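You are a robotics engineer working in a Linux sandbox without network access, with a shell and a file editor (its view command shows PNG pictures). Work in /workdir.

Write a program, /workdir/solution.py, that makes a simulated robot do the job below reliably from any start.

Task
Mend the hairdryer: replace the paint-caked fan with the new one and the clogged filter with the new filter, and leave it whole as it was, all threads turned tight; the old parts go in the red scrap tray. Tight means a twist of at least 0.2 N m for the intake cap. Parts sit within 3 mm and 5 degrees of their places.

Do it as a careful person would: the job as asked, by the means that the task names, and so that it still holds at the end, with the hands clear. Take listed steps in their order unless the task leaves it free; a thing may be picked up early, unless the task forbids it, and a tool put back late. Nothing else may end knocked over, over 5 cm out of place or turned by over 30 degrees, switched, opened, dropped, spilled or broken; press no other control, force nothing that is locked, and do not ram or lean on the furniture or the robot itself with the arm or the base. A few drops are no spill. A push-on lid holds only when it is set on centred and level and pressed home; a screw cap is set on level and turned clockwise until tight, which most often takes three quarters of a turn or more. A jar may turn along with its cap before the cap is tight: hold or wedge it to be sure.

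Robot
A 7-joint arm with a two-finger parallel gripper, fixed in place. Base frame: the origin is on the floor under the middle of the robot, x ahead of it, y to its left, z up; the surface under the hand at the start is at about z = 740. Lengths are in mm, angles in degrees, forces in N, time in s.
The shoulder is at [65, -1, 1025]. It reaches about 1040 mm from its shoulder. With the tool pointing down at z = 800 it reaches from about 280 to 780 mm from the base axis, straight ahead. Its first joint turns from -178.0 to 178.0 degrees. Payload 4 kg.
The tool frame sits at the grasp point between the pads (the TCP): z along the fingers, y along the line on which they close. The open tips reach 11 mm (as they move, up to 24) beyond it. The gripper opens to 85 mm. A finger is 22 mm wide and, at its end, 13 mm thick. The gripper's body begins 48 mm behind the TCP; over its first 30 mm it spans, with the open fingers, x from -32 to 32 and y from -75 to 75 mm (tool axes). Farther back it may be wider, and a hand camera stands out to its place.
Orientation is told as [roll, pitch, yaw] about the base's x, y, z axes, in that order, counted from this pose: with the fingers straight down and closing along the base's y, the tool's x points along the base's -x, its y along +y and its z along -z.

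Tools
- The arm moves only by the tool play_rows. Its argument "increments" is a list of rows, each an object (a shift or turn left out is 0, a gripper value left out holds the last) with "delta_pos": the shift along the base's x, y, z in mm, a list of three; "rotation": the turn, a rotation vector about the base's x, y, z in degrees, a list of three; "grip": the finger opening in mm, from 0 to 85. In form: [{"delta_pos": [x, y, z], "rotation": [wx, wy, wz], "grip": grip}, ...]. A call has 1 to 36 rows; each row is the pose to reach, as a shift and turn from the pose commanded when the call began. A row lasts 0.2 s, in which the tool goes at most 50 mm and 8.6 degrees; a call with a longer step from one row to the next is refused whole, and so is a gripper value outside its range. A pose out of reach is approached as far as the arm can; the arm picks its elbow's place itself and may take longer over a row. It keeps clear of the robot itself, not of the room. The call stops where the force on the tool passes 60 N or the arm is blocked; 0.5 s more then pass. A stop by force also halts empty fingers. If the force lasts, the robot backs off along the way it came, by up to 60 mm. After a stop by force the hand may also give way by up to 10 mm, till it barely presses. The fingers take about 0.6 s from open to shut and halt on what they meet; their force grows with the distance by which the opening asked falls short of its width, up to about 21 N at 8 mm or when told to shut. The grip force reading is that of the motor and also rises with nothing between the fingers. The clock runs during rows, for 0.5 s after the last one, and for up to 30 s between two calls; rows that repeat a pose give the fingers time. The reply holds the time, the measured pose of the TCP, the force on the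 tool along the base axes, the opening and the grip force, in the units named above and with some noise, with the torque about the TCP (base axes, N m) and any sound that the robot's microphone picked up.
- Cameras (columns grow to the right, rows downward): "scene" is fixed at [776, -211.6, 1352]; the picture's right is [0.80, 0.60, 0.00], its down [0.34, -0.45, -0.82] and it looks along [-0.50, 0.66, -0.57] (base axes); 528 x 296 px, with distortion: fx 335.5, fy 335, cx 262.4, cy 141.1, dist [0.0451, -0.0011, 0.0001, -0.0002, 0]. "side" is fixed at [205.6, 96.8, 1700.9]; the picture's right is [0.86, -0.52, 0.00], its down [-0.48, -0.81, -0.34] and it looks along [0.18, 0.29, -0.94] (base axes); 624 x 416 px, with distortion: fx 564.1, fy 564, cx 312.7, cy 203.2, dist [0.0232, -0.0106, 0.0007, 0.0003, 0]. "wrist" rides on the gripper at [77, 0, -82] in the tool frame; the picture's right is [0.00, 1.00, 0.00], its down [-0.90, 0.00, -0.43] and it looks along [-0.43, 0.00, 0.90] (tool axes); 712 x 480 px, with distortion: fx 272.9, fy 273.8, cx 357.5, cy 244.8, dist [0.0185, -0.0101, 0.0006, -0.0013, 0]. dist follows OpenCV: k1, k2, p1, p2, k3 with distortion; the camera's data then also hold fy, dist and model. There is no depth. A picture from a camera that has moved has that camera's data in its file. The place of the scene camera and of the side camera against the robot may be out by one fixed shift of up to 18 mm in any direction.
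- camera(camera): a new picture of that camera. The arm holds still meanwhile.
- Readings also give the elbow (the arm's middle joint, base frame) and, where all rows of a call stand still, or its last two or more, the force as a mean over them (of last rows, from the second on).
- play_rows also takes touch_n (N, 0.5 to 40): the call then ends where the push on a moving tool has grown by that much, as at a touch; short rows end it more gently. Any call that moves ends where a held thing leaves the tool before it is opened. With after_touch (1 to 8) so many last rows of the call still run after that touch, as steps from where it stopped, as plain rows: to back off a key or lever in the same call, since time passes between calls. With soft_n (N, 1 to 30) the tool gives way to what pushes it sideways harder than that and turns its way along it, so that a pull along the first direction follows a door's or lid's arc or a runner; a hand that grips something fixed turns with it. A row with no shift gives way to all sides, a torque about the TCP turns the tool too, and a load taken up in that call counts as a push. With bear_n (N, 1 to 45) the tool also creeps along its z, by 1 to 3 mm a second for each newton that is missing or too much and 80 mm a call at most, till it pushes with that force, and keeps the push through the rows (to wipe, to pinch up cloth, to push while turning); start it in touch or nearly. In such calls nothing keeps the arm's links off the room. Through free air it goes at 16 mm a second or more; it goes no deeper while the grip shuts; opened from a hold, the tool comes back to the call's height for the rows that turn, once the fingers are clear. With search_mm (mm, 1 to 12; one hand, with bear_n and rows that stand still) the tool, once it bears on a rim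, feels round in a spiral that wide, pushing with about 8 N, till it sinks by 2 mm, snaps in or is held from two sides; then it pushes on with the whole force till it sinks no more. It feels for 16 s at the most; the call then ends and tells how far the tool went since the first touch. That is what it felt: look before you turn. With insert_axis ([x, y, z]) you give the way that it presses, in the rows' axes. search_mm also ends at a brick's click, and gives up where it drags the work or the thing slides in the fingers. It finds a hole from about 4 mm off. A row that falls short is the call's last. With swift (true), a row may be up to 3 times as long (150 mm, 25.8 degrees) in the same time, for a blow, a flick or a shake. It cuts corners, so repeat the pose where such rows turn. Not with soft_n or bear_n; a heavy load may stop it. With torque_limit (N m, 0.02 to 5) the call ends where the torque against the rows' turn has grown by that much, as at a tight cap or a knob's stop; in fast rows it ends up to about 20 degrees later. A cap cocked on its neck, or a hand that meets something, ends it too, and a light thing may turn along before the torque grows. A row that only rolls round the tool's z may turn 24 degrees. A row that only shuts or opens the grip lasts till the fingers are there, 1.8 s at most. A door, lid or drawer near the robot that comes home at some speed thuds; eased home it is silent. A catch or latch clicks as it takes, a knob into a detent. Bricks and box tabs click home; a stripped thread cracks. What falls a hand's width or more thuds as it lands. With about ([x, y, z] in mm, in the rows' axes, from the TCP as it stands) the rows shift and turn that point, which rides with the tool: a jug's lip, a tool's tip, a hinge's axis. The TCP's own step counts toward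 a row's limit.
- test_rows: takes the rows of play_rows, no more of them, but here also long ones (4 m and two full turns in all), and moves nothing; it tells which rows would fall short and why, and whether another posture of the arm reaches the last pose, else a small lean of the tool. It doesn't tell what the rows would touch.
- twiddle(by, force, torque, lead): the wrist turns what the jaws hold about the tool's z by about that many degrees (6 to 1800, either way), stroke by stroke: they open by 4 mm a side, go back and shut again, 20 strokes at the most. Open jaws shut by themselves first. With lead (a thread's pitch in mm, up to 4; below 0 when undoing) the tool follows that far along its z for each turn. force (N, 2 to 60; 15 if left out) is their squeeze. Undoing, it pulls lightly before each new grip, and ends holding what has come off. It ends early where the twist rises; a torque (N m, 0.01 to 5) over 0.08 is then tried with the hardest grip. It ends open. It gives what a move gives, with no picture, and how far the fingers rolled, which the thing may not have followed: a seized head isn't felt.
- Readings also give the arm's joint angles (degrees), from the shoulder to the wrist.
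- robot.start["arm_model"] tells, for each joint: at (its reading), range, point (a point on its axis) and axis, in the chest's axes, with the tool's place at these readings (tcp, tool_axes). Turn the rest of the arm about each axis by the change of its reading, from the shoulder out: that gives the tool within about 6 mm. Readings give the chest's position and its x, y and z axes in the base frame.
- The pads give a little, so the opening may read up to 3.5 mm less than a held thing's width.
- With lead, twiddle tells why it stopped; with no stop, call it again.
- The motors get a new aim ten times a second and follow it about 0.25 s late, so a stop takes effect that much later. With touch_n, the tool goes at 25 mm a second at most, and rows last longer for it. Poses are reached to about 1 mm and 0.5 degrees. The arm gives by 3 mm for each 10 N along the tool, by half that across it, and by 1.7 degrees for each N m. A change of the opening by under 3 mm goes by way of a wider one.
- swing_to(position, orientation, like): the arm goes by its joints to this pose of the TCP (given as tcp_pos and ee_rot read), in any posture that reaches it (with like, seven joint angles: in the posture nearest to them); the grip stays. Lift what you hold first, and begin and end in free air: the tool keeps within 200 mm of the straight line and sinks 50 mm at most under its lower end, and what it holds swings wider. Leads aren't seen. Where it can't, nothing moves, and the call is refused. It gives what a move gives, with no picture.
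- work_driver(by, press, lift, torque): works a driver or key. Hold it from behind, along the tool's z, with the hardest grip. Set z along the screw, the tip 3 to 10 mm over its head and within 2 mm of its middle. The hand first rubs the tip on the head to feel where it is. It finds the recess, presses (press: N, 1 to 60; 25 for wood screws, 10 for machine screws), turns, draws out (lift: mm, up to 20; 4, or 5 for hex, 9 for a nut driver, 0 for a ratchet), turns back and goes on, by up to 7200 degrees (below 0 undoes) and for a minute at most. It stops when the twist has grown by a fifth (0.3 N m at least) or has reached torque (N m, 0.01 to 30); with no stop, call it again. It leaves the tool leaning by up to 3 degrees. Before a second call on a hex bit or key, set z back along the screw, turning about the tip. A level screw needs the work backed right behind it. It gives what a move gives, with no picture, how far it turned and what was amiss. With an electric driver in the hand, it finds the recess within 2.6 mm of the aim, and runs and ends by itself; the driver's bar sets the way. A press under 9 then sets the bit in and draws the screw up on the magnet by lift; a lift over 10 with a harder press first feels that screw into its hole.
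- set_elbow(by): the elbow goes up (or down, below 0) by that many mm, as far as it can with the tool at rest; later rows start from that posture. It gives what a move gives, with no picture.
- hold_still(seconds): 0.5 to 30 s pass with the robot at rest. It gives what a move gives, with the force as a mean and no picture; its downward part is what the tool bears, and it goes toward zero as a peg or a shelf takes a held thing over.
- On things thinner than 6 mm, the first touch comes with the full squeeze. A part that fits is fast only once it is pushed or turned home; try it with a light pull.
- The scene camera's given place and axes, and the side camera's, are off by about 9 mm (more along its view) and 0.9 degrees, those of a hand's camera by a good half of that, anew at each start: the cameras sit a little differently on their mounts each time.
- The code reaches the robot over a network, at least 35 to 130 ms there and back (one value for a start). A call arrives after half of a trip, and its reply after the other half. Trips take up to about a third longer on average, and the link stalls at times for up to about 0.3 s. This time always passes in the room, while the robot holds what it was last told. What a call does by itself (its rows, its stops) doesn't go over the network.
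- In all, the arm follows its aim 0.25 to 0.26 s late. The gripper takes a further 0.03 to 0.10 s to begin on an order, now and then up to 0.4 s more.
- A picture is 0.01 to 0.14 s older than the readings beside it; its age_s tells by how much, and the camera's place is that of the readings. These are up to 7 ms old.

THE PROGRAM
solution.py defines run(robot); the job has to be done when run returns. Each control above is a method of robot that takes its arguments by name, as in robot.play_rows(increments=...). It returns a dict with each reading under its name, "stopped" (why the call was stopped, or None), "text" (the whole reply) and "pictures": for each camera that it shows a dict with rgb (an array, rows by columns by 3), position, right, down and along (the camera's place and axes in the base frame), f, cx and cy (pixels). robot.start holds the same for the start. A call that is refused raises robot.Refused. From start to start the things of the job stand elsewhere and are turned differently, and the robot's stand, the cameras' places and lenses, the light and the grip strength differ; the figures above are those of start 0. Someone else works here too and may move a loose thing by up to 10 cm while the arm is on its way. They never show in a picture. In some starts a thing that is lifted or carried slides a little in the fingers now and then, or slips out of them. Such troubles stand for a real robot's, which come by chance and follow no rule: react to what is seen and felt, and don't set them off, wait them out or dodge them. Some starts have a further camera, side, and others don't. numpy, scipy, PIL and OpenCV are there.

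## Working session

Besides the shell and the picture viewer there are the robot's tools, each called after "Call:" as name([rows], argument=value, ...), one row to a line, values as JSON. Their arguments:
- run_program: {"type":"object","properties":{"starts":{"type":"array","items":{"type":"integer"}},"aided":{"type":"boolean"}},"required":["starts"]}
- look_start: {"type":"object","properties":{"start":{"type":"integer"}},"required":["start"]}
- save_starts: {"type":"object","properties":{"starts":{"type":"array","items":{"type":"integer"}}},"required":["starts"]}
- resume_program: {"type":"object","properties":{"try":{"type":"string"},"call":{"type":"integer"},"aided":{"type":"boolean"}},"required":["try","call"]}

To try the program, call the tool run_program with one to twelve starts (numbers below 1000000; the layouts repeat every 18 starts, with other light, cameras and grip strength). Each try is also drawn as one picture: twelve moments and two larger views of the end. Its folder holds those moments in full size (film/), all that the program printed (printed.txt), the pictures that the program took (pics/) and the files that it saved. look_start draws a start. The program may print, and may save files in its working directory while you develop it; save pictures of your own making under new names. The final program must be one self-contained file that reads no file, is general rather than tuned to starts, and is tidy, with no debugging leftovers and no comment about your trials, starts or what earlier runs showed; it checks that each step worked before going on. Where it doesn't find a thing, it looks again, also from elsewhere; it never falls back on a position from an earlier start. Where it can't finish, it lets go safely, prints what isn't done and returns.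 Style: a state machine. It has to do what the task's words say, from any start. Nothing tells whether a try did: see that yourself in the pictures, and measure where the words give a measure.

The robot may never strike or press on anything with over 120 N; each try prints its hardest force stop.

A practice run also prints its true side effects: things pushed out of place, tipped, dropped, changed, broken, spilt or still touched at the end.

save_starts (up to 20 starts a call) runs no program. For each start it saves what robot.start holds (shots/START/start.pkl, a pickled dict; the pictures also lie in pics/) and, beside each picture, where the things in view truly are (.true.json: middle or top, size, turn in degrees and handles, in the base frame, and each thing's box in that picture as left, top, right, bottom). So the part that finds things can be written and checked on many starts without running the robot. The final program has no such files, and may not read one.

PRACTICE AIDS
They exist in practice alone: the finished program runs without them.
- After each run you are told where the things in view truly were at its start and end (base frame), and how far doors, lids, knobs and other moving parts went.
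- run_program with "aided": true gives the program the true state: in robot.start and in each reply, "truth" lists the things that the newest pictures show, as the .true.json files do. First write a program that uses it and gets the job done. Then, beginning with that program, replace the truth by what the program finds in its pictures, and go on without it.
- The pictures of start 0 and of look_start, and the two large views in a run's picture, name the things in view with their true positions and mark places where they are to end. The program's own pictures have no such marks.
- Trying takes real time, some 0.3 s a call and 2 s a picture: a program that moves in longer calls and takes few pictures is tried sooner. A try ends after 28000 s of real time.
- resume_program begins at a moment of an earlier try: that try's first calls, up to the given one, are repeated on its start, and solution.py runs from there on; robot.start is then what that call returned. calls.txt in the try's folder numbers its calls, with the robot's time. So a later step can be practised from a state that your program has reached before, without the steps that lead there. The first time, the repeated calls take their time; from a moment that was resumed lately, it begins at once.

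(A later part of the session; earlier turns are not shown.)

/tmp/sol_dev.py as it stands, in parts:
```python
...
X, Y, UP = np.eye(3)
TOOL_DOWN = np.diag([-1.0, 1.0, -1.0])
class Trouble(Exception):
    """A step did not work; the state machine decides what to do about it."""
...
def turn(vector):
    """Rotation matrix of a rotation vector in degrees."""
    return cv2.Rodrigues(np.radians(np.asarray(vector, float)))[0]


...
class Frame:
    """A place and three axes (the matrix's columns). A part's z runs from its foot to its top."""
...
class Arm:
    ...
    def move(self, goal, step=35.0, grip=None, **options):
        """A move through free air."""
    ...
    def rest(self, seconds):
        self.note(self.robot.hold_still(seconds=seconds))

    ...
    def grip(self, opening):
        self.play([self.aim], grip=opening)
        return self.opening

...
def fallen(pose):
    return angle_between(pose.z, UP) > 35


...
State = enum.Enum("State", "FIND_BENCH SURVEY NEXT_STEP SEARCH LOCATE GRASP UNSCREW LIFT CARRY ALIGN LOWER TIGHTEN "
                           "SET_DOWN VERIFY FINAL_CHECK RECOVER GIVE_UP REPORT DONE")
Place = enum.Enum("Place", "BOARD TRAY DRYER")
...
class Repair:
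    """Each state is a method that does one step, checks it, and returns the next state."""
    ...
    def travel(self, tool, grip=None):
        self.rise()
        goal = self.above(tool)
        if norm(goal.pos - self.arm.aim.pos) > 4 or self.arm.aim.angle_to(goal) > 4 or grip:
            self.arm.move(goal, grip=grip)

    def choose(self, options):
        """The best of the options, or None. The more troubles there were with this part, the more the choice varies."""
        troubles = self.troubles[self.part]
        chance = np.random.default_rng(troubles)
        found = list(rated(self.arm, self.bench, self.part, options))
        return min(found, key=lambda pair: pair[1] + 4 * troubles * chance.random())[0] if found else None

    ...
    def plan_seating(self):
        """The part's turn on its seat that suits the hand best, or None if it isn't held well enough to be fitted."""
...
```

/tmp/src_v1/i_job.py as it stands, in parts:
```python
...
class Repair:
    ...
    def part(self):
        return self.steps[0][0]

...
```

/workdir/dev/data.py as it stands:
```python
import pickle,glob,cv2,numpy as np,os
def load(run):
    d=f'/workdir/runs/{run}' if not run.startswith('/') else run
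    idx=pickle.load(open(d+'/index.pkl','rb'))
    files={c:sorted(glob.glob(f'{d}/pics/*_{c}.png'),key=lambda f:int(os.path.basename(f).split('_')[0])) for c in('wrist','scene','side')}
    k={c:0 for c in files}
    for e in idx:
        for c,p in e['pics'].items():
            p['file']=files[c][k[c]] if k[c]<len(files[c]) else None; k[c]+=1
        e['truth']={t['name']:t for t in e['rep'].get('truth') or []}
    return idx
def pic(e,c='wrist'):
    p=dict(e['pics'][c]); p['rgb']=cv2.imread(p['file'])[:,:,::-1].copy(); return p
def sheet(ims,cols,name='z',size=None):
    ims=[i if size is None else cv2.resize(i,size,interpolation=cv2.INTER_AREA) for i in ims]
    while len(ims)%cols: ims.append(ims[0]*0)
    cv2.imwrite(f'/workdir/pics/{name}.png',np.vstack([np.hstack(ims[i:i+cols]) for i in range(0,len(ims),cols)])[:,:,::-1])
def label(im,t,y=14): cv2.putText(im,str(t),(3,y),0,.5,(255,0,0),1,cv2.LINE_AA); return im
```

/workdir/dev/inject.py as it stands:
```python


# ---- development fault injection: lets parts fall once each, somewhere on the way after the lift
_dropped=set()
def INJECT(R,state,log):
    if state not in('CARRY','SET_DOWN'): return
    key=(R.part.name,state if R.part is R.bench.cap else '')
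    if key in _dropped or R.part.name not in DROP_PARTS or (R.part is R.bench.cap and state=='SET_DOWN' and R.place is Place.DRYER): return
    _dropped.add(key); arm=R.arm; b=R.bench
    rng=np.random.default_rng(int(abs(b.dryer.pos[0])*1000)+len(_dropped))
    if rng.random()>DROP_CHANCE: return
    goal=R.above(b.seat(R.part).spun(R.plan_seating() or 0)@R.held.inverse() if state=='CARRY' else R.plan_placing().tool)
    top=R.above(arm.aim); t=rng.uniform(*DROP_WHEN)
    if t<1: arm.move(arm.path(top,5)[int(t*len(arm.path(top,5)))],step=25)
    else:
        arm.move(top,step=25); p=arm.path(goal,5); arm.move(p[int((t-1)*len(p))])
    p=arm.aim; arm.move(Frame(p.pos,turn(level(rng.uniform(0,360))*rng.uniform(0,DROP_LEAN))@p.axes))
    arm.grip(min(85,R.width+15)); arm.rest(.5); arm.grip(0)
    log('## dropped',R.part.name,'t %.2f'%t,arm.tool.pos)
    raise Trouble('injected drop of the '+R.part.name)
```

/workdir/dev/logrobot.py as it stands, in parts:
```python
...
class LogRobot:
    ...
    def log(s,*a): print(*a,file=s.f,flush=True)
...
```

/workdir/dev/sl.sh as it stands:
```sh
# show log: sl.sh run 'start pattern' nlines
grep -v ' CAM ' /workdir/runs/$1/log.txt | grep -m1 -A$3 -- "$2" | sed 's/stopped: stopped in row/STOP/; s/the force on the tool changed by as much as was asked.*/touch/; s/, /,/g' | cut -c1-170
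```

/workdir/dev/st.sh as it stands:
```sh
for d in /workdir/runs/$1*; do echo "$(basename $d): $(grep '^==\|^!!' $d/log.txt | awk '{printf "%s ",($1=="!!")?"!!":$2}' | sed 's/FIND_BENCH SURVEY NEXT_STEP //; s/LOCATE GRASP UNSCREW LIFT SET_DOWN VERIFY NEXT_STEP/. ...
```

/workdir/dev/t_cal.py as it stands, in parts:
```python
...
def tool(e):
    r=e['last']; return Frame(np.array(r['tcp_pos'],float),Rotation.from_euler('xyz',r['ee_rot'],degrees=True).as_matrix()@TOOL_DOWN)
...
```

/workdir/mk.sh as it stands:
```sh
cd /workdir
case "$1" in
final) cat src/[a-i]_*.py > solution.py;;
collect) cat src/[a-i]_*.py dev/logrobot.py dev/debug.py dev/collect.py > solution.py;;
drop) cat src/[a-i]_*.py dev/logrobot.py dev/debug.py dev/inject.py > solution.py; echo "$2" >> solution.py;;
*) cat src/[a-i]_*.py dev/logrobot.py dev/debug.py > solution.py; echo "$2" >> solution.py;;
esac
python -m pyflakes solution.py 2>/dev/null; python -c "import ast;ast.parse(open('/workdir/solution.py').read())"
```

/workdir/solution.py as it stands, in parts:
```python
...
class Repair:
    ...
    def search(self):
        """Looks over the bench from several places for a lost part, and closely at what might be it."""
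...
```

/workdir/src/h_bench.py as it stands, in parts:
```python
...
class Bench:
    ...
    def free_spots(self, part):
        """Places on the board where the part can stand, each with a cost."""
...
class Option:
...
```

```bash
cd /workdir; cat > dev/topple.py <<'EOF'
_k=[0]
def _next(R):
    p=getattr(R.bench,WHO); R.part=p; R.place=Place.DRYER
    if p in R.given_up: return State.DONE
    if p.pose is None: return State.SEARCH
    if _k[0]>=ROUNDS and not fallen(p.pose): return State.DONE
    return State.LOCATE
def _carry(R):
    if R.plan_seating() is None: return State.SET_DOWN
    _k[0]+=1; R.troubles.clear(); R.states.clear(); arm=R.arm; b=R.bench
    rng=np.random.default_rng(_k[0]+int(b.dryer.pos[0]))
    spots_=b.free_spots(R.part); place=spots_[rng.integers(len(spots_))][0]
    opts=[Option(Frame(place+UP*62,turn(UP*s)@turn(X*a)@turn(Y*l)@TOOL_DOWN),30,20*rng.random()) for s in range(0,360,20) for a,l in((0,50),(0,-50),(50,0),(-50,0))]
    o=R.choose(opts); R.travel(o.tool); arm.move(o.tool); arm.grip(45); arm.rest(.5); arm.grip(0)
    R.robot.log('## dropped',R.part.name,'t 0.00',arm.tool.pos)
    raise Trouble('injected drop')
Repair.next_step=_next; Repair.carry=_carry
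EOF
sh mk.sh dev "$(cat dev/topple.py; echo 'WHO="new_fan"; ROUNDS=6')"; grep -n "def log\|self.log" dev/logrobot.py | head -3
```

```text
10:    def log(s,*a): print(*a,file=s.f,flush=True)
```

Call:
run_program(starts=[412,413], aided=true)

```text
start 412: the program ran to its end; ended at 464 s after 355 calls; force stops 0; side effects: none; picture: runs/035_start412/film.png
truly, at the start (base frame, mm): new fan middle [233.0, 662.0, 759.0], turned -165.0 degrees; new filter middle [325.0, 684.0, 764.0], turned -138.0 degrees; intake cap middle [450.0, 559.0, 901.0], turned -45.0 degrees; clogged filter middle [450.0, 558.0, 903.0], turned -45.0 degrees; red scrap tray top [607.0, 402.0, 750.0], turned -45.0 degrees
truly, at the end (base frame, mm): new fan middle [309.0, 594.0, 759.0], turned 180.0 degrees; new filter middle [325.0, 684.0, 764.0], turned -138.0 degrees; intake cap middle [451.0, 558.0, 901.0], turned -45.0 degrees; clogged filter middle [451.0, 558.0, 903.0], turned -45.0 degrees; red scrap tray top [607.0, 402.0, 750.0], turned -45.0 degrees; travel hairdryer middle [486.0, 522.0, 833.0], turned -45.0 degrees; iron holder middle [469.0, 540.0, 803.0], turned -45.0 degrees; repair board middle [472.0, 536.0, 743.0], turned -45.0 degrees; hairdryer leaflet middle [609.0, 751.0, 873.0], turned -48.0 degrees; scrap tray middle [607.0, 402.0, 757.0], turned -45.0 degrees
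Not done: the intake cap was not seen fitted; the new filter was not seen fitted; the clogged filter was not seen in the tray; the new fan was not seen fitted; the paint-caked fan was not seen in the tray
calls 355 pics 93 t 463.8 cpu 61

start 413: the program ran to its end; ended at 474 s after 368 calls; force stops 0; side effects: none; picture: runs/035_start413/film.png
truly, at the start (base frame, mm): new fan middle [294.0, 741.0, 759.0], turned -169.0 degrees; new filter middle [284.0, 621.0, 764.0], turned -108.0 degrees; intake cap middle [344.0, 523.0, 901.0], turned -45.0 degrees; clogged filter middle [344.0, 523.0, 903.0], turned -45.0 degrees; red scrap tray top [501.0, 366.0, 750.0], turned -45.0 degrees; travel hairdryer middle [380.0, 487.0, 833.0], turned -45.0 degrees; scrap tray middle [501.0, 366.0, 757.0], turned -45.0 degrees; iron holder middle [363.0, 504.0, 803.0], turned -45.0 degrees; repair board middle [366.0, 501.0, 743.0], turned -45.0 degrees
truly, at the end (base frame, mm): new fan middle [203.0, 559.0, 759.0], turned -175.0 degrees; new filter middle [284.0, 621.0, 764.0], turned -108.0 degrees; intake cap middle [344.0, 523.0, 901.0], turned -45.0 degrees; clogged filter middle [345.0, 523.0, 903.0], turned -45.0 degrees; red scrap tray top [501.0, 366.0, 750.0], turned -45.0 degrees; travel hairdryer middle [380.0, 487.0, 833.0], turned -45.0 degrees; iron holder middle [363.0, 504.0, 803.0], turned -45.0 degrees; repair board middle [366.0, 501.0, 743.0], turned -45.0 degrees; hairdryer leaflet middle [523.0, 769.0, 873.0], turned -54.0 degrees; scrap tray middle [501.0, 366.0, 757.0], turned -45.0 degrees
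Not done: the intake cap was not seen fitted; the new filter was not seen fitted; the clogged filter was not seen in the tray; the new fan was not seen fitted; the paint-caked fan was not seen in the tray
calls 368 pics 93 t 474.1 cpu 52
```

```bash
cd /workdir; sh dev/st.sh 035 | cut -c1-400; sh dev/sl.sh 035_start412 '== LOCATE new fan' 30
```

```text
035_start412: LGL CARRY SET_DOWN VERIFY > LGL CARRY SET_DOWN VERIFY > LGL CARRY SET_DOWN VERIFY > LGL CARRY SET_DOWN VERIFY > LGL CARRY SET_DOWN VERIFY > LGL CARRY SET_DOWN VERIFY > LGL CARRY SET_DOWN VERIFY > LGL CARRY SET_DOWN VERIFY > LGL CARRY SET_DOWN VERIFY > LGL CARRY SET_DOWN VERIFY > LGL CARRY SET_DOWN VERIFY > LGL CARRY SET_DOWN VERIFY > LGL CARRY SET_DOWN VERIFY > LGL CARRY SET_DOWN VER
035_start413: LGL CARRY SET_DOWN VERIFY > LGL CARRY SET_DOWN VERIFY > LGL CARRY SET_DOWN VERIFY > LGL CARRY SET_DOWN VERIFY > LGL CARRY SET_DOWN VERIFY > LGL CARRY SET_DOWN VERIFY > LGL CARRY SET_DOWN VERIFY > LGL CARRY SET_DOWN VERIFY > LGL CARRY SET_DOWN VERIFY > LGL CARRY SET_DOWN VERIFY > LGL CARRY SET_DOWN VERIFY > LGL CARRY SET_DOWN VERIFY > LGL CARRY SET_DOWN VERIFY > LGL CARRY SET_DOWN VER
== LOCATE new fan call 12 cpu 15
13 play [4] t=37.4 p=[233.3,661.8,969.0] r=[2.7,-2.6,15.2] F=[0.7,-0.6,-0.6] w=36.5 j4=29.5 j7=119.0 
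    fit follow new fan v1 0.97 57 [232.5 661.  758.6] tilt 0.4/163 ch [-0.7  0.4  0.   0.3  0.2  0.1] TRUE [233.0,662.0,759.0] 0
== GRASP new fan call 14 cpu 16
15 play [1] t=38.5 p=[232.4,662.2,969.6] r=[3.3,-2.3,15.3] F=[0.8,0.7,0.1] w=36.5 j4=30.7 j7=119.1 
16 play [4] t=40.0 p=[232.8,662.2,832.0] r=[-0.2,-0.4,15.4] F=[0.1,0.0,-1.3] w=36.5 j4=38.8 j7=118.5 
    fit follow new fan v1 0.94 97 [232.9 661.2 758.7] tilt 0.6/-166 ch [ 0.4  0.   0.2  0.2 -0.3 -0.1] TRUE [233.0,662.0,759.0] 0
    fit follow new fan v2 0.94 154 [232.5 661.1 759.4] tilt 0.4/173 ch [-0.4  0.   0.7 -0.1  0.3  0. ] TRUE [233.0,662.0,759.0] 0
18 play [1] t=41.7 p=[232.7,662.3,822.7] r=[-0.2,-0.4,15.4] F=[0.1,0.1,0.7] w=36.5 j4=39.5 j7=118.5 
19 play {'n': 8,'touch_n': 5} t=44.6 p=[232.4,662.4,785.6] r=[-0.2,-0.4,15.4] F=[0.1,-0.2,0.6] w=36.5 j4=41.8 j7=118.9 
20 play [1] t=45.3 p=[231.9,661.3,783.7] r=[-0.2,-0.4,15.4] F=[0.4,-0.3,-1.0] w=36.5 j4=42.2 j7=118.8 
21 play [1] t=46.1 p=[232.4,663.0,784.5] r=[-0.2,-0.4,15.4] F=[0.5,0.5,-0.2] w=36.5 j4=41.6 j7=118.9 
22 play [1] t=46.9 p=[233.2,661.4,784.0] r=[-0.2,-0.4,15.4] F=[-0.4,-0.5,0.4] w=36.5 j4=42.1 j7=118.9 
23 play [1] t=47.6 p=[232.3,661.9,784.3] r=[-0.2,-0.4,14.9] F=[-0.1,0.6,1.1] w=36.5 j4=42.0 j7=118.3 
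    fit follow new fan v1 0.86 127 [232.7 661.  759.1] tilt 0.8/-162 ch [ 0.2 -0.2 -0.4  0.2 -0.4 -0.6] TRUE [233.0,662.0,759.0] 0
25 play [1] t=48.8 p=[232.6,662.7,784.9] r=[-0.2,-0.4,14.9] F=[0.1,-0.04,0.5] w=13.8 j4=41.7 j7=118.4 
== LIFT new fan call 25 cpu 17
26 play [3] t=50.0 p=[232.3,662.0,815.6] r=[-0.1,-0.4,14.9] F=[0.0,-0.1,0.5] w=13.8 j4=40.2 j7=118.3 
== CARRY new fan call 26 cpu 17
== SET_DOWN new fan call 26 cpu 17
27 play [8] t=52.4 p=[232.0,661.6,999.2] r=[5.2,-3.3,14.7] F=[-1.4,0.2,0.4] w=13.8 j4=30.7 j7=118.3 
28 play [3] t=53.7 p=[310.3,593.2,1000.0] r=[0.0,0.2,0.2] F=[-0.3,0.0,-0.3] w=13.8 j4=33.5 j7=112.4 
    fit look_with_part new fan v1 0.89 68 [310.1 592.7 973.9] tilt 0.3/-112 ch [-0.1  0.2  0.3 -0.1  0.   0.6] TRUE [311.0,593.0,974.0] 1
    fit follow new filter v1 0.75 153 [325.  683.3 764.2] tilt 1.0/14 ch [ 0.6 -0.1 -0.4 -1.7 -0.7 -0. ] TRUE [325.0,684.0,764.0] 0
30 play [7] t=56.3 p=[309.1,593.6,829.4] r=[0.1,0.2,0.2] F=[0.7,-0.2,0.1] w=13.8 j4=55.0 j7=112.3 
31 play {'n': 7,'touch_n': 3} t=58.2 p=[308.7,593.3,793.3] r=[0.0,0.2,0.2] F=[-0.7,-0.3,-1.0] w=13.8 j4=56.8 j7=112.7 
32 play {'n': 13,'touch_n': 2.5} t=60.2 p=[308.8,593.8,784.9] r=[0.0,0.2,0.2] F=[-0.8,-0.5,0.9] w=13.8 j4=57.0 j7=112.7 stopped in row 7: touch
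33 play [1] t=61.2 p=[308.8,593.8,784.8] r=[0.0,0.2,0.2] F=[0.07,-0.28,0.3] w=23.4 j4=57.0 j7=112.7 
34 play [4] t=62.5 p=[309.6,593.0,829.6] r=[0.0,0.2,0.2] F=[-0.4,-0.7,-0.6] w=23.4 j4=55.0 j7=112.5 
== VERIFY new fan call 34 cpu 18
    fit follow new fan v1 0.93 98 [308.2 593.5 759. ] tilt 0.7/-176 ch [-0.3  0.3  0.2 -0.3 -0.6  1.5] TRUE [309.0,594.0,759.0] 0
```

```bash
cd /workdir; sed -i 's/if R.plan_seating() is None: return State.SET_DOWN/if R.was_fallen: return State.SET_DOWN/' dev/topple.py; sh mk.sh dev "$(cat dev/topple.py; echo 'WHO="new_fan"; ROUNDS=6')"
```

```text
(no output)
```

Call:
run_program(starts=[412,414], aided=true)

```text
start 412: the program ran to its end; ended at 811 s after 309 calls; force stops 0; side effects: none; picture: runs/036_start412/film.png
truly, at the start (base frame, mm): new fan middle [233.0, 662.0, 759.0], turned -165.0 degrees; new filter middle [325.0, 684.0, 764.0], turned -138.0 degrees; intake cap middle [450.0, 559.0, 901.0], turned -45.0 degrees; clogged filter middle [450.0, 558.0, 903.0], turned -45.0 degrees; red scrap tray top [607.0, 402.0, 750.0], turned -45.0 degrees
truly, at the end (base frame, mm): new fan middle [329.0, 624.0, 759.0], turned -38.0 degrees; new filter middle [325.0, 685.0, 764.0], turned -138.0 degrees; intake cap middle [450.0, 558.0, 901.0], turned -45.0 degrees; clogged filter middle [450.0, 558.0, 903.0], turned -45.0 degrees; red scrap tray top [607.0, 402.0, 750.0], turned -45.0 degrees; travel hairdryer middle [486.0, 522.0, 833.0], turned -45.0 degrees; iron holder middle [469.0, 540.0, 803.0], turned -45.0 degrees; repair board middle [472.0, 536.0, 743.0], turned -45.0 degrees; hairdryer leaflet middle [609.0, 751.0, 873.0], turned -48.0 degrees; scrap tray middle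 [607.0, 402.0, 757.0], turned -45.0 degrees
Trouble in CARRY: injected drop
Trouble in CARRY: injected drop
Trouble in CARRY: injected drop
Trouble in CARRY: injected drop
Trouble in CARRY: injected drop
Trouble in CARRY: injected drop
calls 309 pics 71 t 811.0 cpu 383

start 414: the program ran to its end; ended at 711 s after 289 calls; force stops 0; side effects: none; picture: runs/036_start414/film.png
truly, at the start (base frame, mm): new fan middle [325.0, 561.0, 759.0], turned -1.0 degrees; new filter middle [195.0, 518.0, 762.0], turned -135.0 degrees; intake cap middle [379.0, 346.0, 901.0], turned -45.0 degrees; clogged filter middle [379.0, 346.0, 903.0], turned -45.0 degrees; red scrap tray top [536.0, 189.0, 750.0], turned -45.0 degrees; travel hairdryer middle [415.0, 310.0, 833.0], turned -45.0 degrees
truly, at the end (base frame, mm): new fan middle [260.0, 420.0, 759.0], turned 151.0 degrees; new filter middle [195.0, 518.0, 762.0], turned -135.0 degrees; intake cap middle [380.0, 346.0, 901.0], turned -45.0 degrees; clogged filter middle [380.0, 346.0, 903.0], turned -45.0 degrees; red scrap tray top [536.0, 190.0, 750.0], turned -45.0 degrees; travel hairdryer middle [415.0, 310.0, 833.0], turned -45.0 degrees; iron holder middle [398.0, 327.0, 803.0], turned -45.0 degrees; repair board middle [402.0, 324.0, 743.0], turned -45.0 degrees; hairdryer leaflet middle [566.0, 572.0, 873.0], turned -38.0 degrees; scrap tray middle [536.0, 190.0, 757.0], turned -45.0 degrees
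Trouble in CARRY: injected drop
Trouble in CARRY: injected drop
Trouble in CARRY: a move fell short
Trouble in CARRY: injected drop
Trouble in CARRY: injected drop
Trouble in CARRY: injected drop
calls 289 pics 65 t 711.2 cpu 344
```

```bash
cd /workdir/dev; python drops.py 036 | cut -c1-200; cd ..; sh dev/st.sh 036
```

```text
start412 28 new fan 0.00 ([311.0, 590.0, 759.0], 0) sear next LGL carr
start412 65 new fan 0.00 ([299.0, 580.0, 759.0], 0) sear next loca gras loca LGL carr
start412 109 new fan 0.00 ([304.0, 641.0, 759.0], 0) sear next LGL carr
start412 146 new fan 0.00 ([337.0, 590.0, 759.0], 129) sear next LGL carr SV sear next LGL carr SV sear next LGL carr
start412 257 new fan 0.00 ([217.0, 674.0, 757.0], 17) sear next LGL carr
start412 292 new fan 0.00 ([329.0, 624.0, 759.0], 0) sear next
start414 30 new fan 0.00 ([338.0, 422.0, 759.0], 123) sear next LGL carr SV sear next LGL carr SV sear next LGL carr
start414 140 new fan 0.00 ([192.0, 453.0, 759.0], 0) sear next LGL carr !h('a_move_fell_short') reco SV LGL carr
start414 200 new fan 0.00 ([266.0, 336.0, 759.0], 0) sear next LGL carr
start414 235 new fan 0.00 ([243.0, 425.0, 759.0], 0) sear next LGL carr
start414 270 new fan 0.00 ([260.0, 420.0, 759.0], 0) sear next
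036_start412: LGL CARRY !! RECOVER > SEARCH > LGL CARRY !! RECOVER > SEARCH > LOCATE GRASP LOCATE LGL CARRY !! RECOVER > SEARCH > LGL CARRY !! RECOVER > SEARCH > LGL CARRY SET_DOWN VERIFY > SEARCH > LGL CARRY SET_DOWN VERIFY > SEARCH > LGL CARRY !! RECOVER > SEARCH > LGL CARRY !! RECOVER > SEARCH > 
036_start414: LGL CARRY !! RECOVER > SEARCH > LGL CARRY SET_DOWN VERIFY > SEARCH > LGL CARRY SET_DOWN VERIFY > SEARCH > LGL CARRY !! RECOVER > SEARCH > LGL CARRY !! RECOVER SET_DOWN VERIFY > LGL CARRY !! RECOVER > SEARCH > LGL CARRY !! RECOVER > SEARCH > LGL CARRY !! RECOVER > SEARCH > 
```

```bash
cd /workdir; cat > /tmp/e.py <<'EOF'
f='/workdir/src/a_geom.py'; s=open(f).read()
if not s.startswith('"""'):
    s='''"""Mends the hairdryer: cap off, old filter and fan into the scrap tray, new fan and filter on, cap tight.

Everything is found by fitting the things' shapes to edges in the hand camera's pictures. The state machine,
Repair, at the end of this file picks each step from what is then known of the bench, so a part that slips
or is moved is looked for and taken up again.
"""
'''+s
    open(f,'w').write(s)
EOF
python /tmp/e.py; sh mk.sh final; awk 'length>135' solution.py | wc -l; awk 'length>130{print NR": "length}' solution.py; wc -l solution.py; python - <<'EOF'
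import ast,re
s=open('/workdir/solution.py').read(); t=ast.parse(s)
names=set()
for n in ast.walk(t):
    if isinstance(n,(ast.FunctionDef,ast.ClassDef)): names.add(n.name)
    if isinstance(n,ast.Assign):
        for x in n.targets:
            for y in ast.walk(x):
                if isinstance(y,ast.Name) and y.id.isupper(): names.add(y.id)
                if isinstance(y,ast.Attribute): names.add(y.attr)
print([n for n in names if len(re.findall(r'\b'+n+r'\b',s))<2 and not re.search(r'\b'+n.upper()+r'\b',s)])
print(re.findall(r'open\(|truth|pickle|np\.load|imread',s))
EOF
cp solution.py dev/final_v3.py; rm -rf dev/src_v3; cp -r src dev/src_v3
```

```text
1
637: 141
1088: 133
1669 solution.py
['__matmul__']
[]
```

Call:
run_program(starts=[500,501,502,503,504,505,506,507,508,509,510,511])

```text
start 500: the program ran to its end; ended at 337 s after 156 calls; force stops 0; side effects: none; picture: runs/037_start500/film.png
truly, at the start (base frame, mm): new fan middle [543.0, 378.0, 759.0], turned -55.0 degrees; new filter middle [492.0, 441.0, 764.0], turned 129.0 degrees; intake cap middle [450.0, 346.0, 901.0], turned -45.0 degrees; clogged filter middle [450.0, 346.0, 903.0], turned -45.0 degrees; red scrap tray top [607.0, 189.0, 750.0], turned -45.0 degrees; travel hairdryer middle [486.0, 310.0, 833.0], turned -45.0 degrees; iron holder middle [469.0, 327.0, 803.0], turned -45.0 degrees
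truly, at the end (base frame, mm): new fan middle [450.0, 346.0, 904.0], turned -44.0 degrees; new filter middle [450.0, 346.0, 903.0], turned 130.0 degrees; intake cap middle [450.0, 346.0, 901.0], turned -110.0 degrees; paint-caked fan middle [586.0, 169.0, 763.0], turned -89.0 degrees; clogged filter middle [629.0, 211.0, 768.0], turned -70.0 degrees; red scrap tray top [607.0, 189.0, 750.0], turned -45.0 degrees; scrap tray middle [607.0, 189.0, 757.0], turned -45.0 degrees; travel hairdryer middle [486.0, 311.0, 833.0], turned -44.0 degrees; iron holder middle [469.0, 327.0, 803.0], turned -45.0 degrees; repair board middle [472.0, 324.0, 743.0], turned -45.0 degrees; hairdryer leaflet middle [654.0, 569.0, 873.0], turned -45.0 degrees
The dryer has its new fan and filter, its cap is tight, and the old parts lie in the tray.

start 501: the program ran to its end; ended at 380 s after 189 calls; force stops 0; side effects: none; picture: runs/037_start501/film.png
truly, at the start (base frame, mm): new fan middle [316.0, 392.0, 759.0], turned 139.0 degrees; new filter middle [277.0, 454.0, 764.0], turned -165.0 degrees; intake cap middle [450.0, 417.0, 901.0], turned -45.0 degrees; clogged filter middle [450.0, 417.0, 903.0], turned -45.0 degrees; red scrap tray top [607.0, 260.0, 750.0], turned -45.0 degrees; scrap tray middle [607.0, 260.0, 757.0], turned -45.0 degrees
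truly, at the end (base frame, mm): new fan middle [450.0, 416.0, 904.0], turned 136.0 degrees; new filter middle [450.0, 416.0, 903.0], turned -179.0 degrees; intake cap middle [450.0, 416.0, 901.0], turned 13.0 degrees; paint-caked fan middle [587.0, 238.0, 763.0], turned -69.0 degrees; clogged filter middle [630.0, 281.0, 768.0], turned -69.0 degrees; red scrap tray top [607.0, 260.0, 750.0], turned -45.0 degrees; scrap tray middle [607.0, 260.0, 757.0], turned -45.0 degrees; travel hairdryer middle [486.0, 381.0, 833.0], turned -44.0 degrees; iron holder middle [469.0, 398.0, 803.0], turned -45.0 degrees; repair board middle [472.0, 395.0, 743.0], turned -45.0 degrees; hairdryer leaflet middle [670.0, 620.0, 873.0], turned -41.0 degrees
Trouble in SURVEY: the dryer's cap was not found
The dryer has its new fan and filter, its cap is tight, and the old parts lie in the tray.

start 502: the program ran to its end; ended at 343 s after 167 calls; force stops 0; side effects: none; picture: runs/037_start502/film.png
truly, at the start (base frame, mm): new fan middle [233.0, 662.0, 759.0], turned -165.0 degrees; new filter middle [325.0, 684.0, 764.0], turned -138.0 degrees; intake cap middle [450.0, 559.0, 901.0], turned -45.0 degrees; clogged filter middle [450.0, 558.0, 903.0], turned -45.0 degrees; red scrap tray top [607.0, 402.0, 750.0], turned -45.0 degrees
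truly, at the end (base frame, mm): new fan middle [450.0, 558.0, 904.0], turned -165.0 degrees; new filter middle [450.0, 557.0, 903.0], turned -154.0 degrees; intake cap middle [450.0, 558.0, 901.0], turned -44.0 degrees; paint-caked fan middle [585.0, 380.0, 763.0], turned -89.0 degrees; clogged filter middle [627.0, 422.0, 768.0], turned -145.0 degrees; red scrap tray top [607.0, 402.0, 750.0], turned -45.0 degrees; scrap tray middle [607.0, 402.0, 757.0], turned -45.0 degrees; travel hairdryer middle [486.0, 522.0, 833.0], turned -44.0 degrees; iron holder middle [469.0, 539.0, 803.0], turned -45.0 degrees; repair board middle [472.0, 536.0, 743.0], turned -45.0 degrees; hairdryer leaflet middle [609.0, 751.0, 873.0], turned -48.0 degrees
The dryer has its new fan and filter, its cap is tight, and the old parts lie in the tray.

start 503: the program ran to its end; ended at 406 s after 190 calls; force stops 0; side effects: none; picture: runs/037_start503/film.png
truly, at the start (base frame, mm): new fan middle [294.0, 741.0, 759.0], turned -169.0 degrees; new filter middle [284.0, 621.0, 764.0], turned -108.0 degrees; intake cap middle [344.0, 523.0, 901.0], turned -45.0 degrees; clogged filter middle [344.0, 523.0, 903.0], turned -45.0 degrees; red scrap tray top [501.0, 366.0, 750.0], turned -45.0 degrees; travel hairdryer middle [380.0, 487.0, 833.0], turned -45.0 degrees; scrap tray middle [501.0, 366.0, 757.0], turned -45.0 degrees; iron holder middle [363.0, 504.0, 803.0], turned -45.0 degrees; repair board middle [366.0, 501.0, 743.0], turned -45.0 degrees
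truly, at the end (base frame, mm): new fan middle [345.0, 523.0, 904.0], turned 135.0 degrees; new filter middle [345.0, 523.0, 903.0], turned -115.0 degrees; intake cap middle [345.0, 523.0, 901.0], turned 78.0 degrees; paint-caked fan middle [479.0, 345.0, 763.0], turned 35.0 degrees; clogged filter middle [522.0, 387.0, 768.0], turned -84.0 degrees; red scrap tray top [501.0, 366.0, 750.0], turned -45.0 degrees; scrap tray middle [501.0, 366.0, 757.0], turned -45.0 degrees; travel hairdryer middle [380.0, 487.0, 833.0], turned -45.0 degrees; iron holder middle [363.0, 504.0, 803.0], turned -45.0 degrees; repair board middle [366.0, 501.0, 743.0], turned -45.0 degrees
Trouble in CARRY: a move was stopped: stopped in row 3: the held thing left the tool; the commanded pose is now the measured one
The dryer has its new fan and filter, its cap is tight, and the old parts lie in the tray.

start 504: the program ran to its end; ended at 398 s after 175 calls; force stops 0; side effects: none; picture: runs/037_start504/film.png
truly, at the start (base frame, mm): new fan middle [325.0, 561.0, 759.0], turned -1.0 degrees; new filter middle [195.0, 518.0, 762.0], turned -135.0 degrees; intake cap middle [379.0, 346.0, 901.0], turned -45.0 degrees; clogged filter middle [379.0, 346.0, 903.0], turned -45.0 degrees; red scrap tray top [536.0, 189.0, 750.0], turned -45.0 degrees; travel hairdryer middle [415.0, 310.0, 833.0], turned -45.0 degrees; scrap tray middle [536.0, 189.0, 757.0], turned -45.0 degrees; iron holder middle [398.0, 327.0, 803.0], turned -45.0 degrees; repair board middle [402.0, 324.0, 743.0], turned -45.0 degrees
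truly, at the end (base frame, mm): new fan middle [380.0, 346.0, 904.0], turned 15.0 degrees; new filter middle [380.0, 347.0, 903.0], turned -165.0 degrees; intake cap middle [380.0, 346.0, 901.0], turned 90.0 degrees; paint-caked fan middle [516.0, 170.0, 763.0], turned -90.0 degrees; clogged filter middle [558.0, 211.0, 768.0], turned -69.0 degrees; red scrap tray top [536.0, 189.0, 750.0], turned -45.0 degrees; scrap tray middle [536.0, 189.0, 757.0], turned -45.0 degrees; travel hairdryer middle [416.0, 310.0, 833.0], turned -45.0 degrees; iron holder middle [398.0, 327.0, 803.0], turned -45.0 degrees; repair board middle [402.0, 324.0, 743.0], turned -45.0 degrees; hairdryer leaflet middle [566.0, 572.0, 873.0], turned -38.0 degrees
The dryer has its new fan and filter, its cap is tight, and the old parts lie in the tray.

start 505: the program ran to its end; ended at 343 s after 172 calls; force stops 0; side effects: none; picture: runs/037_start505/film.png
truly, at the start (base frame, mm): new fan middle [291.0, 556.0, 759.0], turned -154.0 degrees; new filter middle [443.0, 726.0, 764.0], turned -57.0 degrees; intake cap middle [485.0, 523.0, 901.0], turned -45.0 degrees; clogged filter middle [485.0, 523.0, 903.0], turned -45.0 degrees; red scrap tray top [642.0, 366.0, 750.0], turned -45.0 degrees
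truly, at the end (base frame, mm): new fan middle [486.0, 523.0, 904.0], turned -165.0 degrees; new filter middle [486.0, 523.0, 903.0], turned -40.0 degrees; intake cap middle [486.0, 523.0, 901.0], turned -59.0 degrees; paint-caked fan middle [664.0, 388.0, 763.0], turned -90.0 degrees; clogged filter middle [621.0, 345.0, 768.0], turned -130.0 degrees; red scrap tray top [642.0, 366.0, 750.0], turned -45.0 degrees; scrap tray middle [642.0, 366.0, 757.0], turned -45.0 degrees; travel hairdryer middle [522.0, 487.0, 833.0], turned -44.0 degrees; iron holder middle [504.0, 504.0, 803.0], turned -45.0 degrees; repair board middle [508.0, 501.0, 743.0], turned -45.0 degrees
The dryer has its new fan and filter, its cap is tight, and the old parts lie in the tray.

start 506: the program ran to its end; ended at 337 s after 165 calls; force stops 0; side effects: none; picture: runs/037_start506/film.png
truly, at the start (base frame, mm): new fan middle [187.0, 465.0, 759.0], turned 53.0 degrees; new filter middle [260.0, 595.0, 764.0], turned -61.0 degrees; intake cap middle [309.0, 488.0, 901.0], turned -45.0 degrees; clogged filter middle [309.0, 488.0, 903.0], turned -45.0 degrees; red scrap tray top [465.0, 331.0, 750.0], turned -45.0 degrees; scrap tray middle [465.0, 331.0, 757.0], turned -45.0 degrees; travel hairdryer middle [345.0, 452.0, 833.0], turned -45.0 degrees; iron holder middle [327.0, 469.0, 803.0], turned -45.0 degrees; repair board middle [331.0, 465.0, 743.0], turned -45.0 degrees
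truly, at the end (base frame, mm): new fan middle [309.0, 487.0, 904.0], turned 16.0 degrees; new filter middle [309.0, 487.0, 903.0], turned -75.0 degrees; intake cap middle [309.0, 487.0, 901.0], turned 79.0 degrees; paint-caked fan middle [487.0, 351.0, 763.0], turned 35.0 degrees; clogged filter middle [445.0, 309.0, 768.0], turned -85.0 degrees; red scrap tray top [465.0, 331.0, 750.0], turned -45.0 degrees; scrap tray middle [465.0, 331.0, 757.0], turned -45.0 degrees; travel hairdryer middle [345.0, 452.0, 833.0], turned -44.0 degrees; iron holder middle [327.0, 469.0, 803.0], turned -45.0 degrees; repair board middle [331.0, 465.0, 743.0], turned -45.0 degrees; hairdryer leaflet middle [510.0, 684.0, 873.0], turned -51.0 degrees
The dryer has its new fan and filter, its cap is tight, and the old parts lie in the tray.

start 507: the program ran to its end; ended at 335 s after 157 calls; force stops 0; side effects: none; picture: runs/037_start507/film.png
truly, at the start (base frame, mm): new fan middle [250.0, 424.0, 759.0], turned -125.0 degrees; new filter middle [232.0, 571.0, 764.0], turned -11.0 degrees; intake cap middle [344.0, 452.0, 901.0], turned -45.0 degrees; clogged filter middle [344.0, 452.0, 903.0], turned -45.0 degrees; red scrap tray top [501.0, 296.0, 750.0], turned -45.0 degrees; travel hairdryer middle [380.0, 416.0, 833.0], turned -45.0 degrees; iron holder middle [363.0, 433.0, 803.0], turned -45.0 degrees; repair board middle [366.0, 430.0, 743.0], turned -45.0 degrees; scrap tray middle [501.0, 296.0, 757.0], turned -45.0 degrees; hairdryer leaflet middle [522.0, 629.0, 873.0], turned -49.0 degrees
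truly, at the end (base frame, mm): new fan middle [344.0, 452.0, 904.0], turned -104.0 degrees; new filter middle [344.0, 452.0, 903.0], turned -26.0 degrees; intake cap middle [344.0, 452.0, 901.0], turned 91.0 degrees; paint-caked fan middle [522.0, 317.0, 763.0], turned -84.0 degrees; clogged filter middle [480.0, 274.0, 768.0], turned -85.0 degrees; red scrap tray top [501.0, 296.0, 750.0], turned -45.0 degrees; scrap tray middle [501.0, 296.0, 757.0], turned -45.0 degrees; travel hairdryer middle [380.0, 417.0, 833.0], turned -44.0 degrees; iron holder middle [363.0, 433.0, 803.0], turned -45.0 degrees; repair board middle [366.0, 430.0, 743.0], turned -45.0 degrees; hairdryer leaflet middle [522.0, 629.0, 873.0], turned -49.0 degrees
The dryer has its new fan and filter, its cap is tight, and the old parts lie in the tray.

start 508: the program ran to its end; ended at 334 s after 152 calls; force stops 0; side effects: none; picture: runs/037_start508/film.png
truly, at the start (base frame, mm): new fan middle [223.0, 354.0, 759.0], turned 101.0 degrees; new filter middle [204.0, 587.0, 764.0], turned 114.0 degrees; intake cap middle [309.0, 417.0, 901.0], turned -45.0 degrees; clogged filter middle [309.0, 417.0, 903.0], turned -45.0 degrees; red scrap tray top [465.0, 260.0, 750.0], turned -45.0 degrees; travel hairdryer middle [345.0, 381.0, 833.0], turned -45.0 degrees
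truly, at the end (base frame, mm): new fan middle [309.0, 417.0, 904.0], turned 135.0 degrees; new filter middle [309.0, 417.0, 903.0], turned 99.0 degrees; intake cap middle [309.0, 417.0, 901.0], turned 76.0 degrees; paint-caked fan middle [486.0, 281.0, 763.0], turned -85.0 degrees; clogged filter middle [445.0, 238.0, 768.0], turned -85.0 degrees; red scrap tray top [465.0, 260.0, 750.0], turned -45.0 degrees; scrap tray middle [465.0, 260.0, 757.0], turned -45.0 degrees; travel hairdryer middle [345.0, 381.0, 833.0], turned -45.0 degrees; iron holder middle [327.0, 398.0, 803.0], turned -45.0 degrees; repair board middle [331.0, 395.0, 743.0], turned -45.0 degrees; hairdryer leaflet middle [526.0, 632.0, 873.0], turned -39.0 degrees
The dryer has its new fan and filter, its cap is tight, and the old parts lie in the tray.

start 509: the program ran to its end; ended at 651 s after 280 calls; force stops 0; side effects: none; picture: runs/037_start509/film.png
truly, at the start (base frame, mm): new fan middle [155.0, 471.0, 757.0], turned -82.0 degrees; new filter middle [349.0, 477.0, 764.0], turned -87.0 degrees; intake cap middle [379.0, 346.0, 901.0], turned -45.0 degrees; clogged filter middle [379.0, 346.0, 903.0], turned -45.0 degrees; red scrap tray top [536.0, 189.0, 750.0], turned -45.0 degrees; travel hairdryer middle [415.0, 310.0, 833.0], turned -45.0 degrees; iron holder middle [398.0, 327.0, 803.0], turned -45.0 degrees
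truly, at the end (base frame, mm): new fan middle [379.0, 346.0, 904.0], turned 136.0 degrees; new filter middle [380.0, 346.0, 903.0], turned -122.0 degrees; intake cap middle [379.0, 346.0, 901.0], turned 49.0 degrees; paint-caked fan middle [557.0, 209.0, 763.0], turned -70.0 degrees; clogged filter middle [516.0, 168.0, 768.0], turned -69.0 degrees; red scrap tray top [536.0, 189.0, 750.0], turned -45.0 degrees; scrap tray middle [536.0, 189.0, 757.0], turned -45.0 degrees; travel hairdryer middle [416.0, 311.0, 833.0], turned -44.0 degrees; iron holder middle [398.0, 327.0, 803.0], turned -45.0 degrees; repair board middle [402.0, 324.0, 743.0], turned -45.0 degrees; hairdryer leaflet middle [640.0, 498.0, 873.0], turned -56.0 degrees
Trouble in CARRY: a move was stopped: stopped in row 3: the held thing left the tool; the commanded pose is now the measured one
The dryer has its new fan and filter, its cap is tight, and the old parts lie in the tray.

start 510: the program ran to its end; ended at 333 s after 162 calls; force stops 0; side effects: none; picture: runs/037_start510/film.png
truly, at the start (base frame, mm): new fan middle [219.0, 359.0, 759.0], turned -127.0 degrees; new filter middle [218.0, 444.0, 764.0], turned 136.0 degrees; intake cap middle [344.0, 382.0, 901.0], turned -45.0 degrees; clogged filter middle [344.0, 382.0, 903.0], turned -45.0 degrees; red scrap tray top [501.0, 225.0, 750.0], turned -45.0 degrees; travel hairdryer middle [380.0, 346.0, 833.0], turned -45.0 degrees; iron holder middle [363.0, 363.0, 803.0], turned -45.0 degrees; repair board middle [366.0, 359.0, 743.0], turned -45.0 degrees; scrap tray middle [501.0, 225.0, 757.0], turned -45.0 degrees
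truly, at the end (base frame, mm): new fan middle [345.0, 382.0, 904.0], turned -105.0 degrees; new filter middle [345.0, 382.0, 903.0], turned 122.0 degrees; intake cap middle [345.0, 382.0, 901.0], turned 74.0 degrees; paint-caked fan middle [482.0, 203.0, 763.0], turned -70.0 degrees; clogged filter middle [524.0, 245.0, 768.0], turned -68.0 degrees; red scrap tray top [501.0, 225.0, 750.0], turned -45.0 degrees; scrap tray middle [501.0, 225.0, 757.0], turned -45.0 degrees; travel hairdryer middle [380.0, 346.0, 833.0], turned -45.0 degrees; iron holder middle [363.0, 363.0, 803.0], turned -45.0 degrees; repair board middle [366.0, 359.0, 743.0], turned -45.0 degrees
The dryer has its new fan and filter, its cap is tight, and the old parts lie in the tray.

start 511: the program ran to its end; ended at 346 s after 162 calls; force stops 0; side effects: none; picture: runs/037_start511/film.png
truly, at the start (base frame, mm): new fan middle [146.0, 441.0, 759.0], turned -9.0 degrees; new filter middle [272.0, 530.0, 764.0], turned -150.0 degrees; intake cap middle [309.0, 417.0, 901.0], turned -45.0 degrees; clogged filter middle [309.0, 417.0, 903.0], turned -45.0 degrees; red scrap tray top [465.0, 260.0, 750.0], turned -45.0 degrees; scrap tray middle [465.0, 260.0, 757.0], turned -45.0 degrees; travel hairdryer middle [345.0, 381.0, 833.0], turned -45.0 degrees; iron holder middle [327.0, 398.0, 803.0], turned -45.0 degrees; repair board middle [331.0, 395.0, 743.0], turned -45.0 degrees
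truly, at the end (base frame, mm): new fan middle [310.0, 417.0, 904.0], turned 15.0 degrees; new filter middle [310.0, 417.0, 903.0], turned -150.0 degrees; intake cap middle [310.0, 417.0, 901.0], turned 76.0 degrees; paint-caked fan middle [487.0, 281.0, 763.0], turned -85.0 degrees; clogged filter middle [444.0, 239.0, 768.0], turned -85.0 degrees; red scrap tray top [465.0, 260.0, 750.0], turned -45.0 degrees; scrap tray middle [465.0, 260.0, 757.0], turned -45.0 degrees; travel hairdryer middle [345.0, 381.0, 833.0], turned -45.0 degrees; iron holder middle [328.0, 398.0, 803.0], turned -45.0 degrees; repair board middle [331.0, 395.0, 743.0], turned -45.0 degrees; hairdryer leaflet middle [505.0, 593.0, 873.0], turned -41.0 degrees
The dryer has its new fan and filter, its cap is tight, and the old parts lie in the tray.
```

View /workdir/runs/037_start509/film.png

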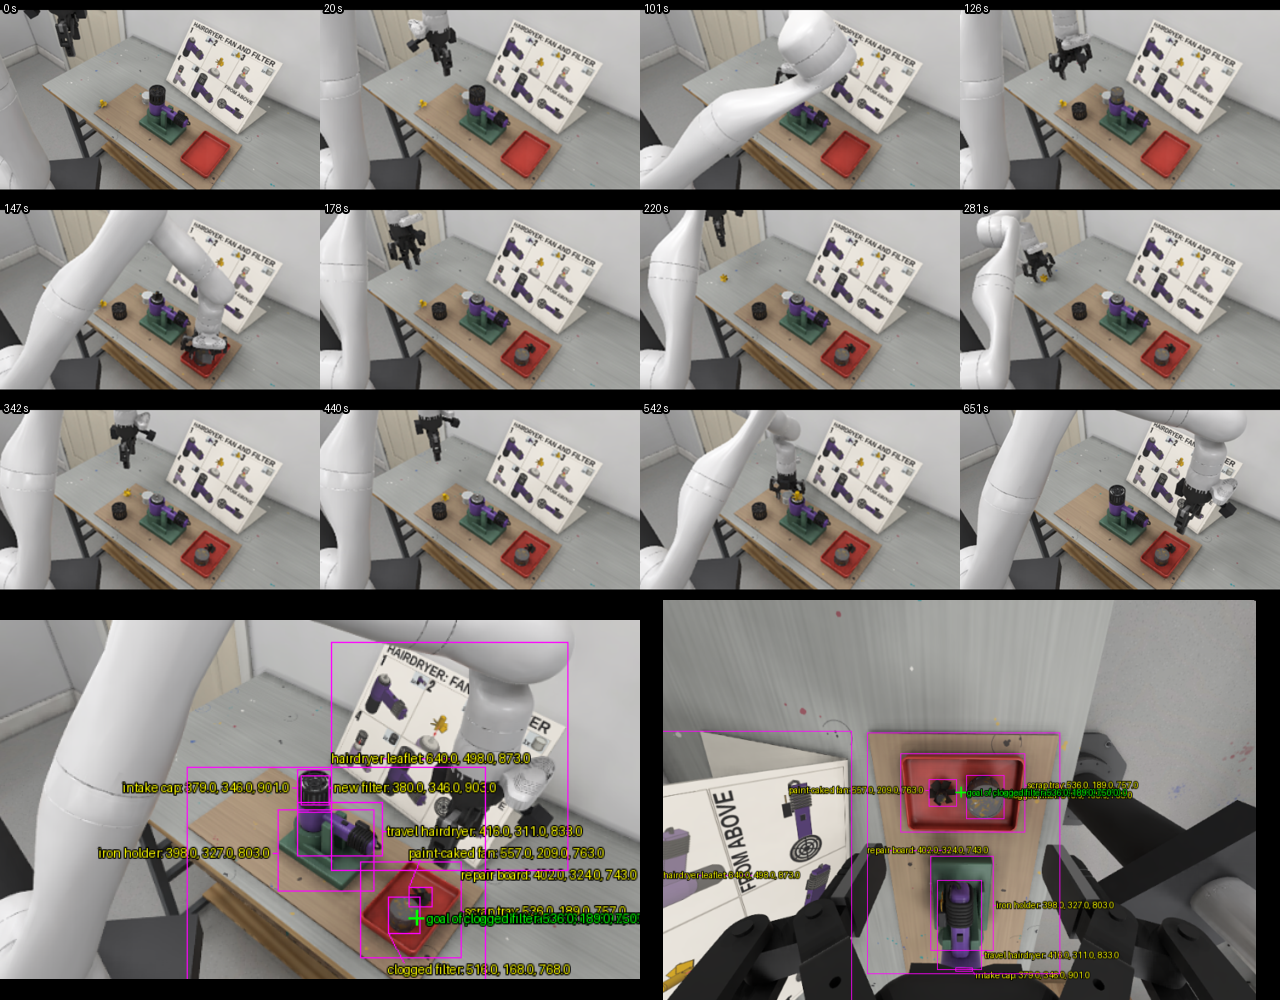

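```bash
cd /workdir; ls runs/037_start501 runs/037_start501/pics | head -40; cat dev/replay.py | head -50
```

```text
runs/037_start501:
calls.txt
film
film.png
pics
printed.txt
solution.py

runs/037_start501/pics:
000_scene.json
000_scene.png
000_side.json
000_side.png
000_wrist.json
000_wrist.png
004_wrist.json
004_wrist.png
007_wrist.json
007_wrist.png
009_wrist.json
009_wrist.png
012_wrist.json
012_wrist.png
014_wrist.json
014_wrist.png
017_wrist.json
017_wrist.png
021_wrist.json
021_wrist.png
022_scene.json
022_scene.png
024_wrist.json
024_wrist.png
026_wrist.json
026_wrist.png
029_wrist.json
029_wrist.png
031_wrist.json
031_wrist.png
034_wrist.json
"""offline replay of a logged run: R,rob=replay(run,upto_call)"""
import pickle,glob,os,cv2,numpy as np,sys
from data import sheet,label
G={'__name__':'sol'}
import types; _m=types.ModuleType('sol'); sys.modules['sol']=_m; G=_m.__dict__
exec(compile(''.join(open(f).read() for f in sorted(glob.glob('/workdir/src/[a-i]_*.py'))),'sol','exec'),G)
globals().update({k:v for k,v in G.items() if not k.startswith('__')})
np.set_printoptions(precision=2,suppress=True,linewidth=200)
class Stop(BaseException): pass
class Refused(Exception): pass
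def rundir(run): return glob.glob(f'/workdir/runs/{run}*')[0]
def replies(run):
    d=rundir(run); f=open(d+'/replies.pkl','rb'); out=[]
    while True:
        try: out.append(pickle.load(f))
        except EOFError: break
    files={c:sorted(glob.glob(f'{d}/pics/*_{c}.png'),key=lambda f:int(os.path.basename(f).split('_')[0])) for c in('wrist','scene','side')}
    k={c:0 for c in files}
    for n,a,r in out:
        if isinstance(r,dict):
            for c,p in (r.get('pictures') or {}).items(): p['file']=files[c][k[c]] if k[c]<len(files[c]) else None; k[c]+=1
    return out
def withrgb(r):
    for p in (r.get('pictures') or {}).values():
        if 'rgb' not in p: p['rgb']=cv2.imread(p['file'])[:,:,::-1].copy()
    return r
class Replay:
    Refused=Refused
    def __init__(s,run,upto):
        s.L=replies(run); s.start=withrgb(s.L[0][2]); s.i=0; s.n=0; s.upto=upto; s.truth={}
    def __getattr__(s,name):
        def call(**k):
            if s.n>=s.upto or s.i+1>=len(s.L): raise Stop()
            s.i+=1; n,a,r=s.L[s.i]
            if n!=name: print('diverged at',s.n,n,name); raise Stop()
            if isinstance(r,str): raise Refused(r)
            s.n+=1
            for t in r.get('truth') or []: s.truth[t['name']]=t
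            return withrgb(r)
        return call
def replay(run,upto):
    rob=Replay(run,upto); R=Repair(rob); R.views=[]
    lk=R.camera.look
    def look():
        v=lk(); v.n=rob.n; v.truth=dict(rob.truth); R.views.append(v); return v
    R.camera.look=look
    try: R.run()
    except Stop: pass
    return R,rob
def crop(v,c,half,out=260):
```

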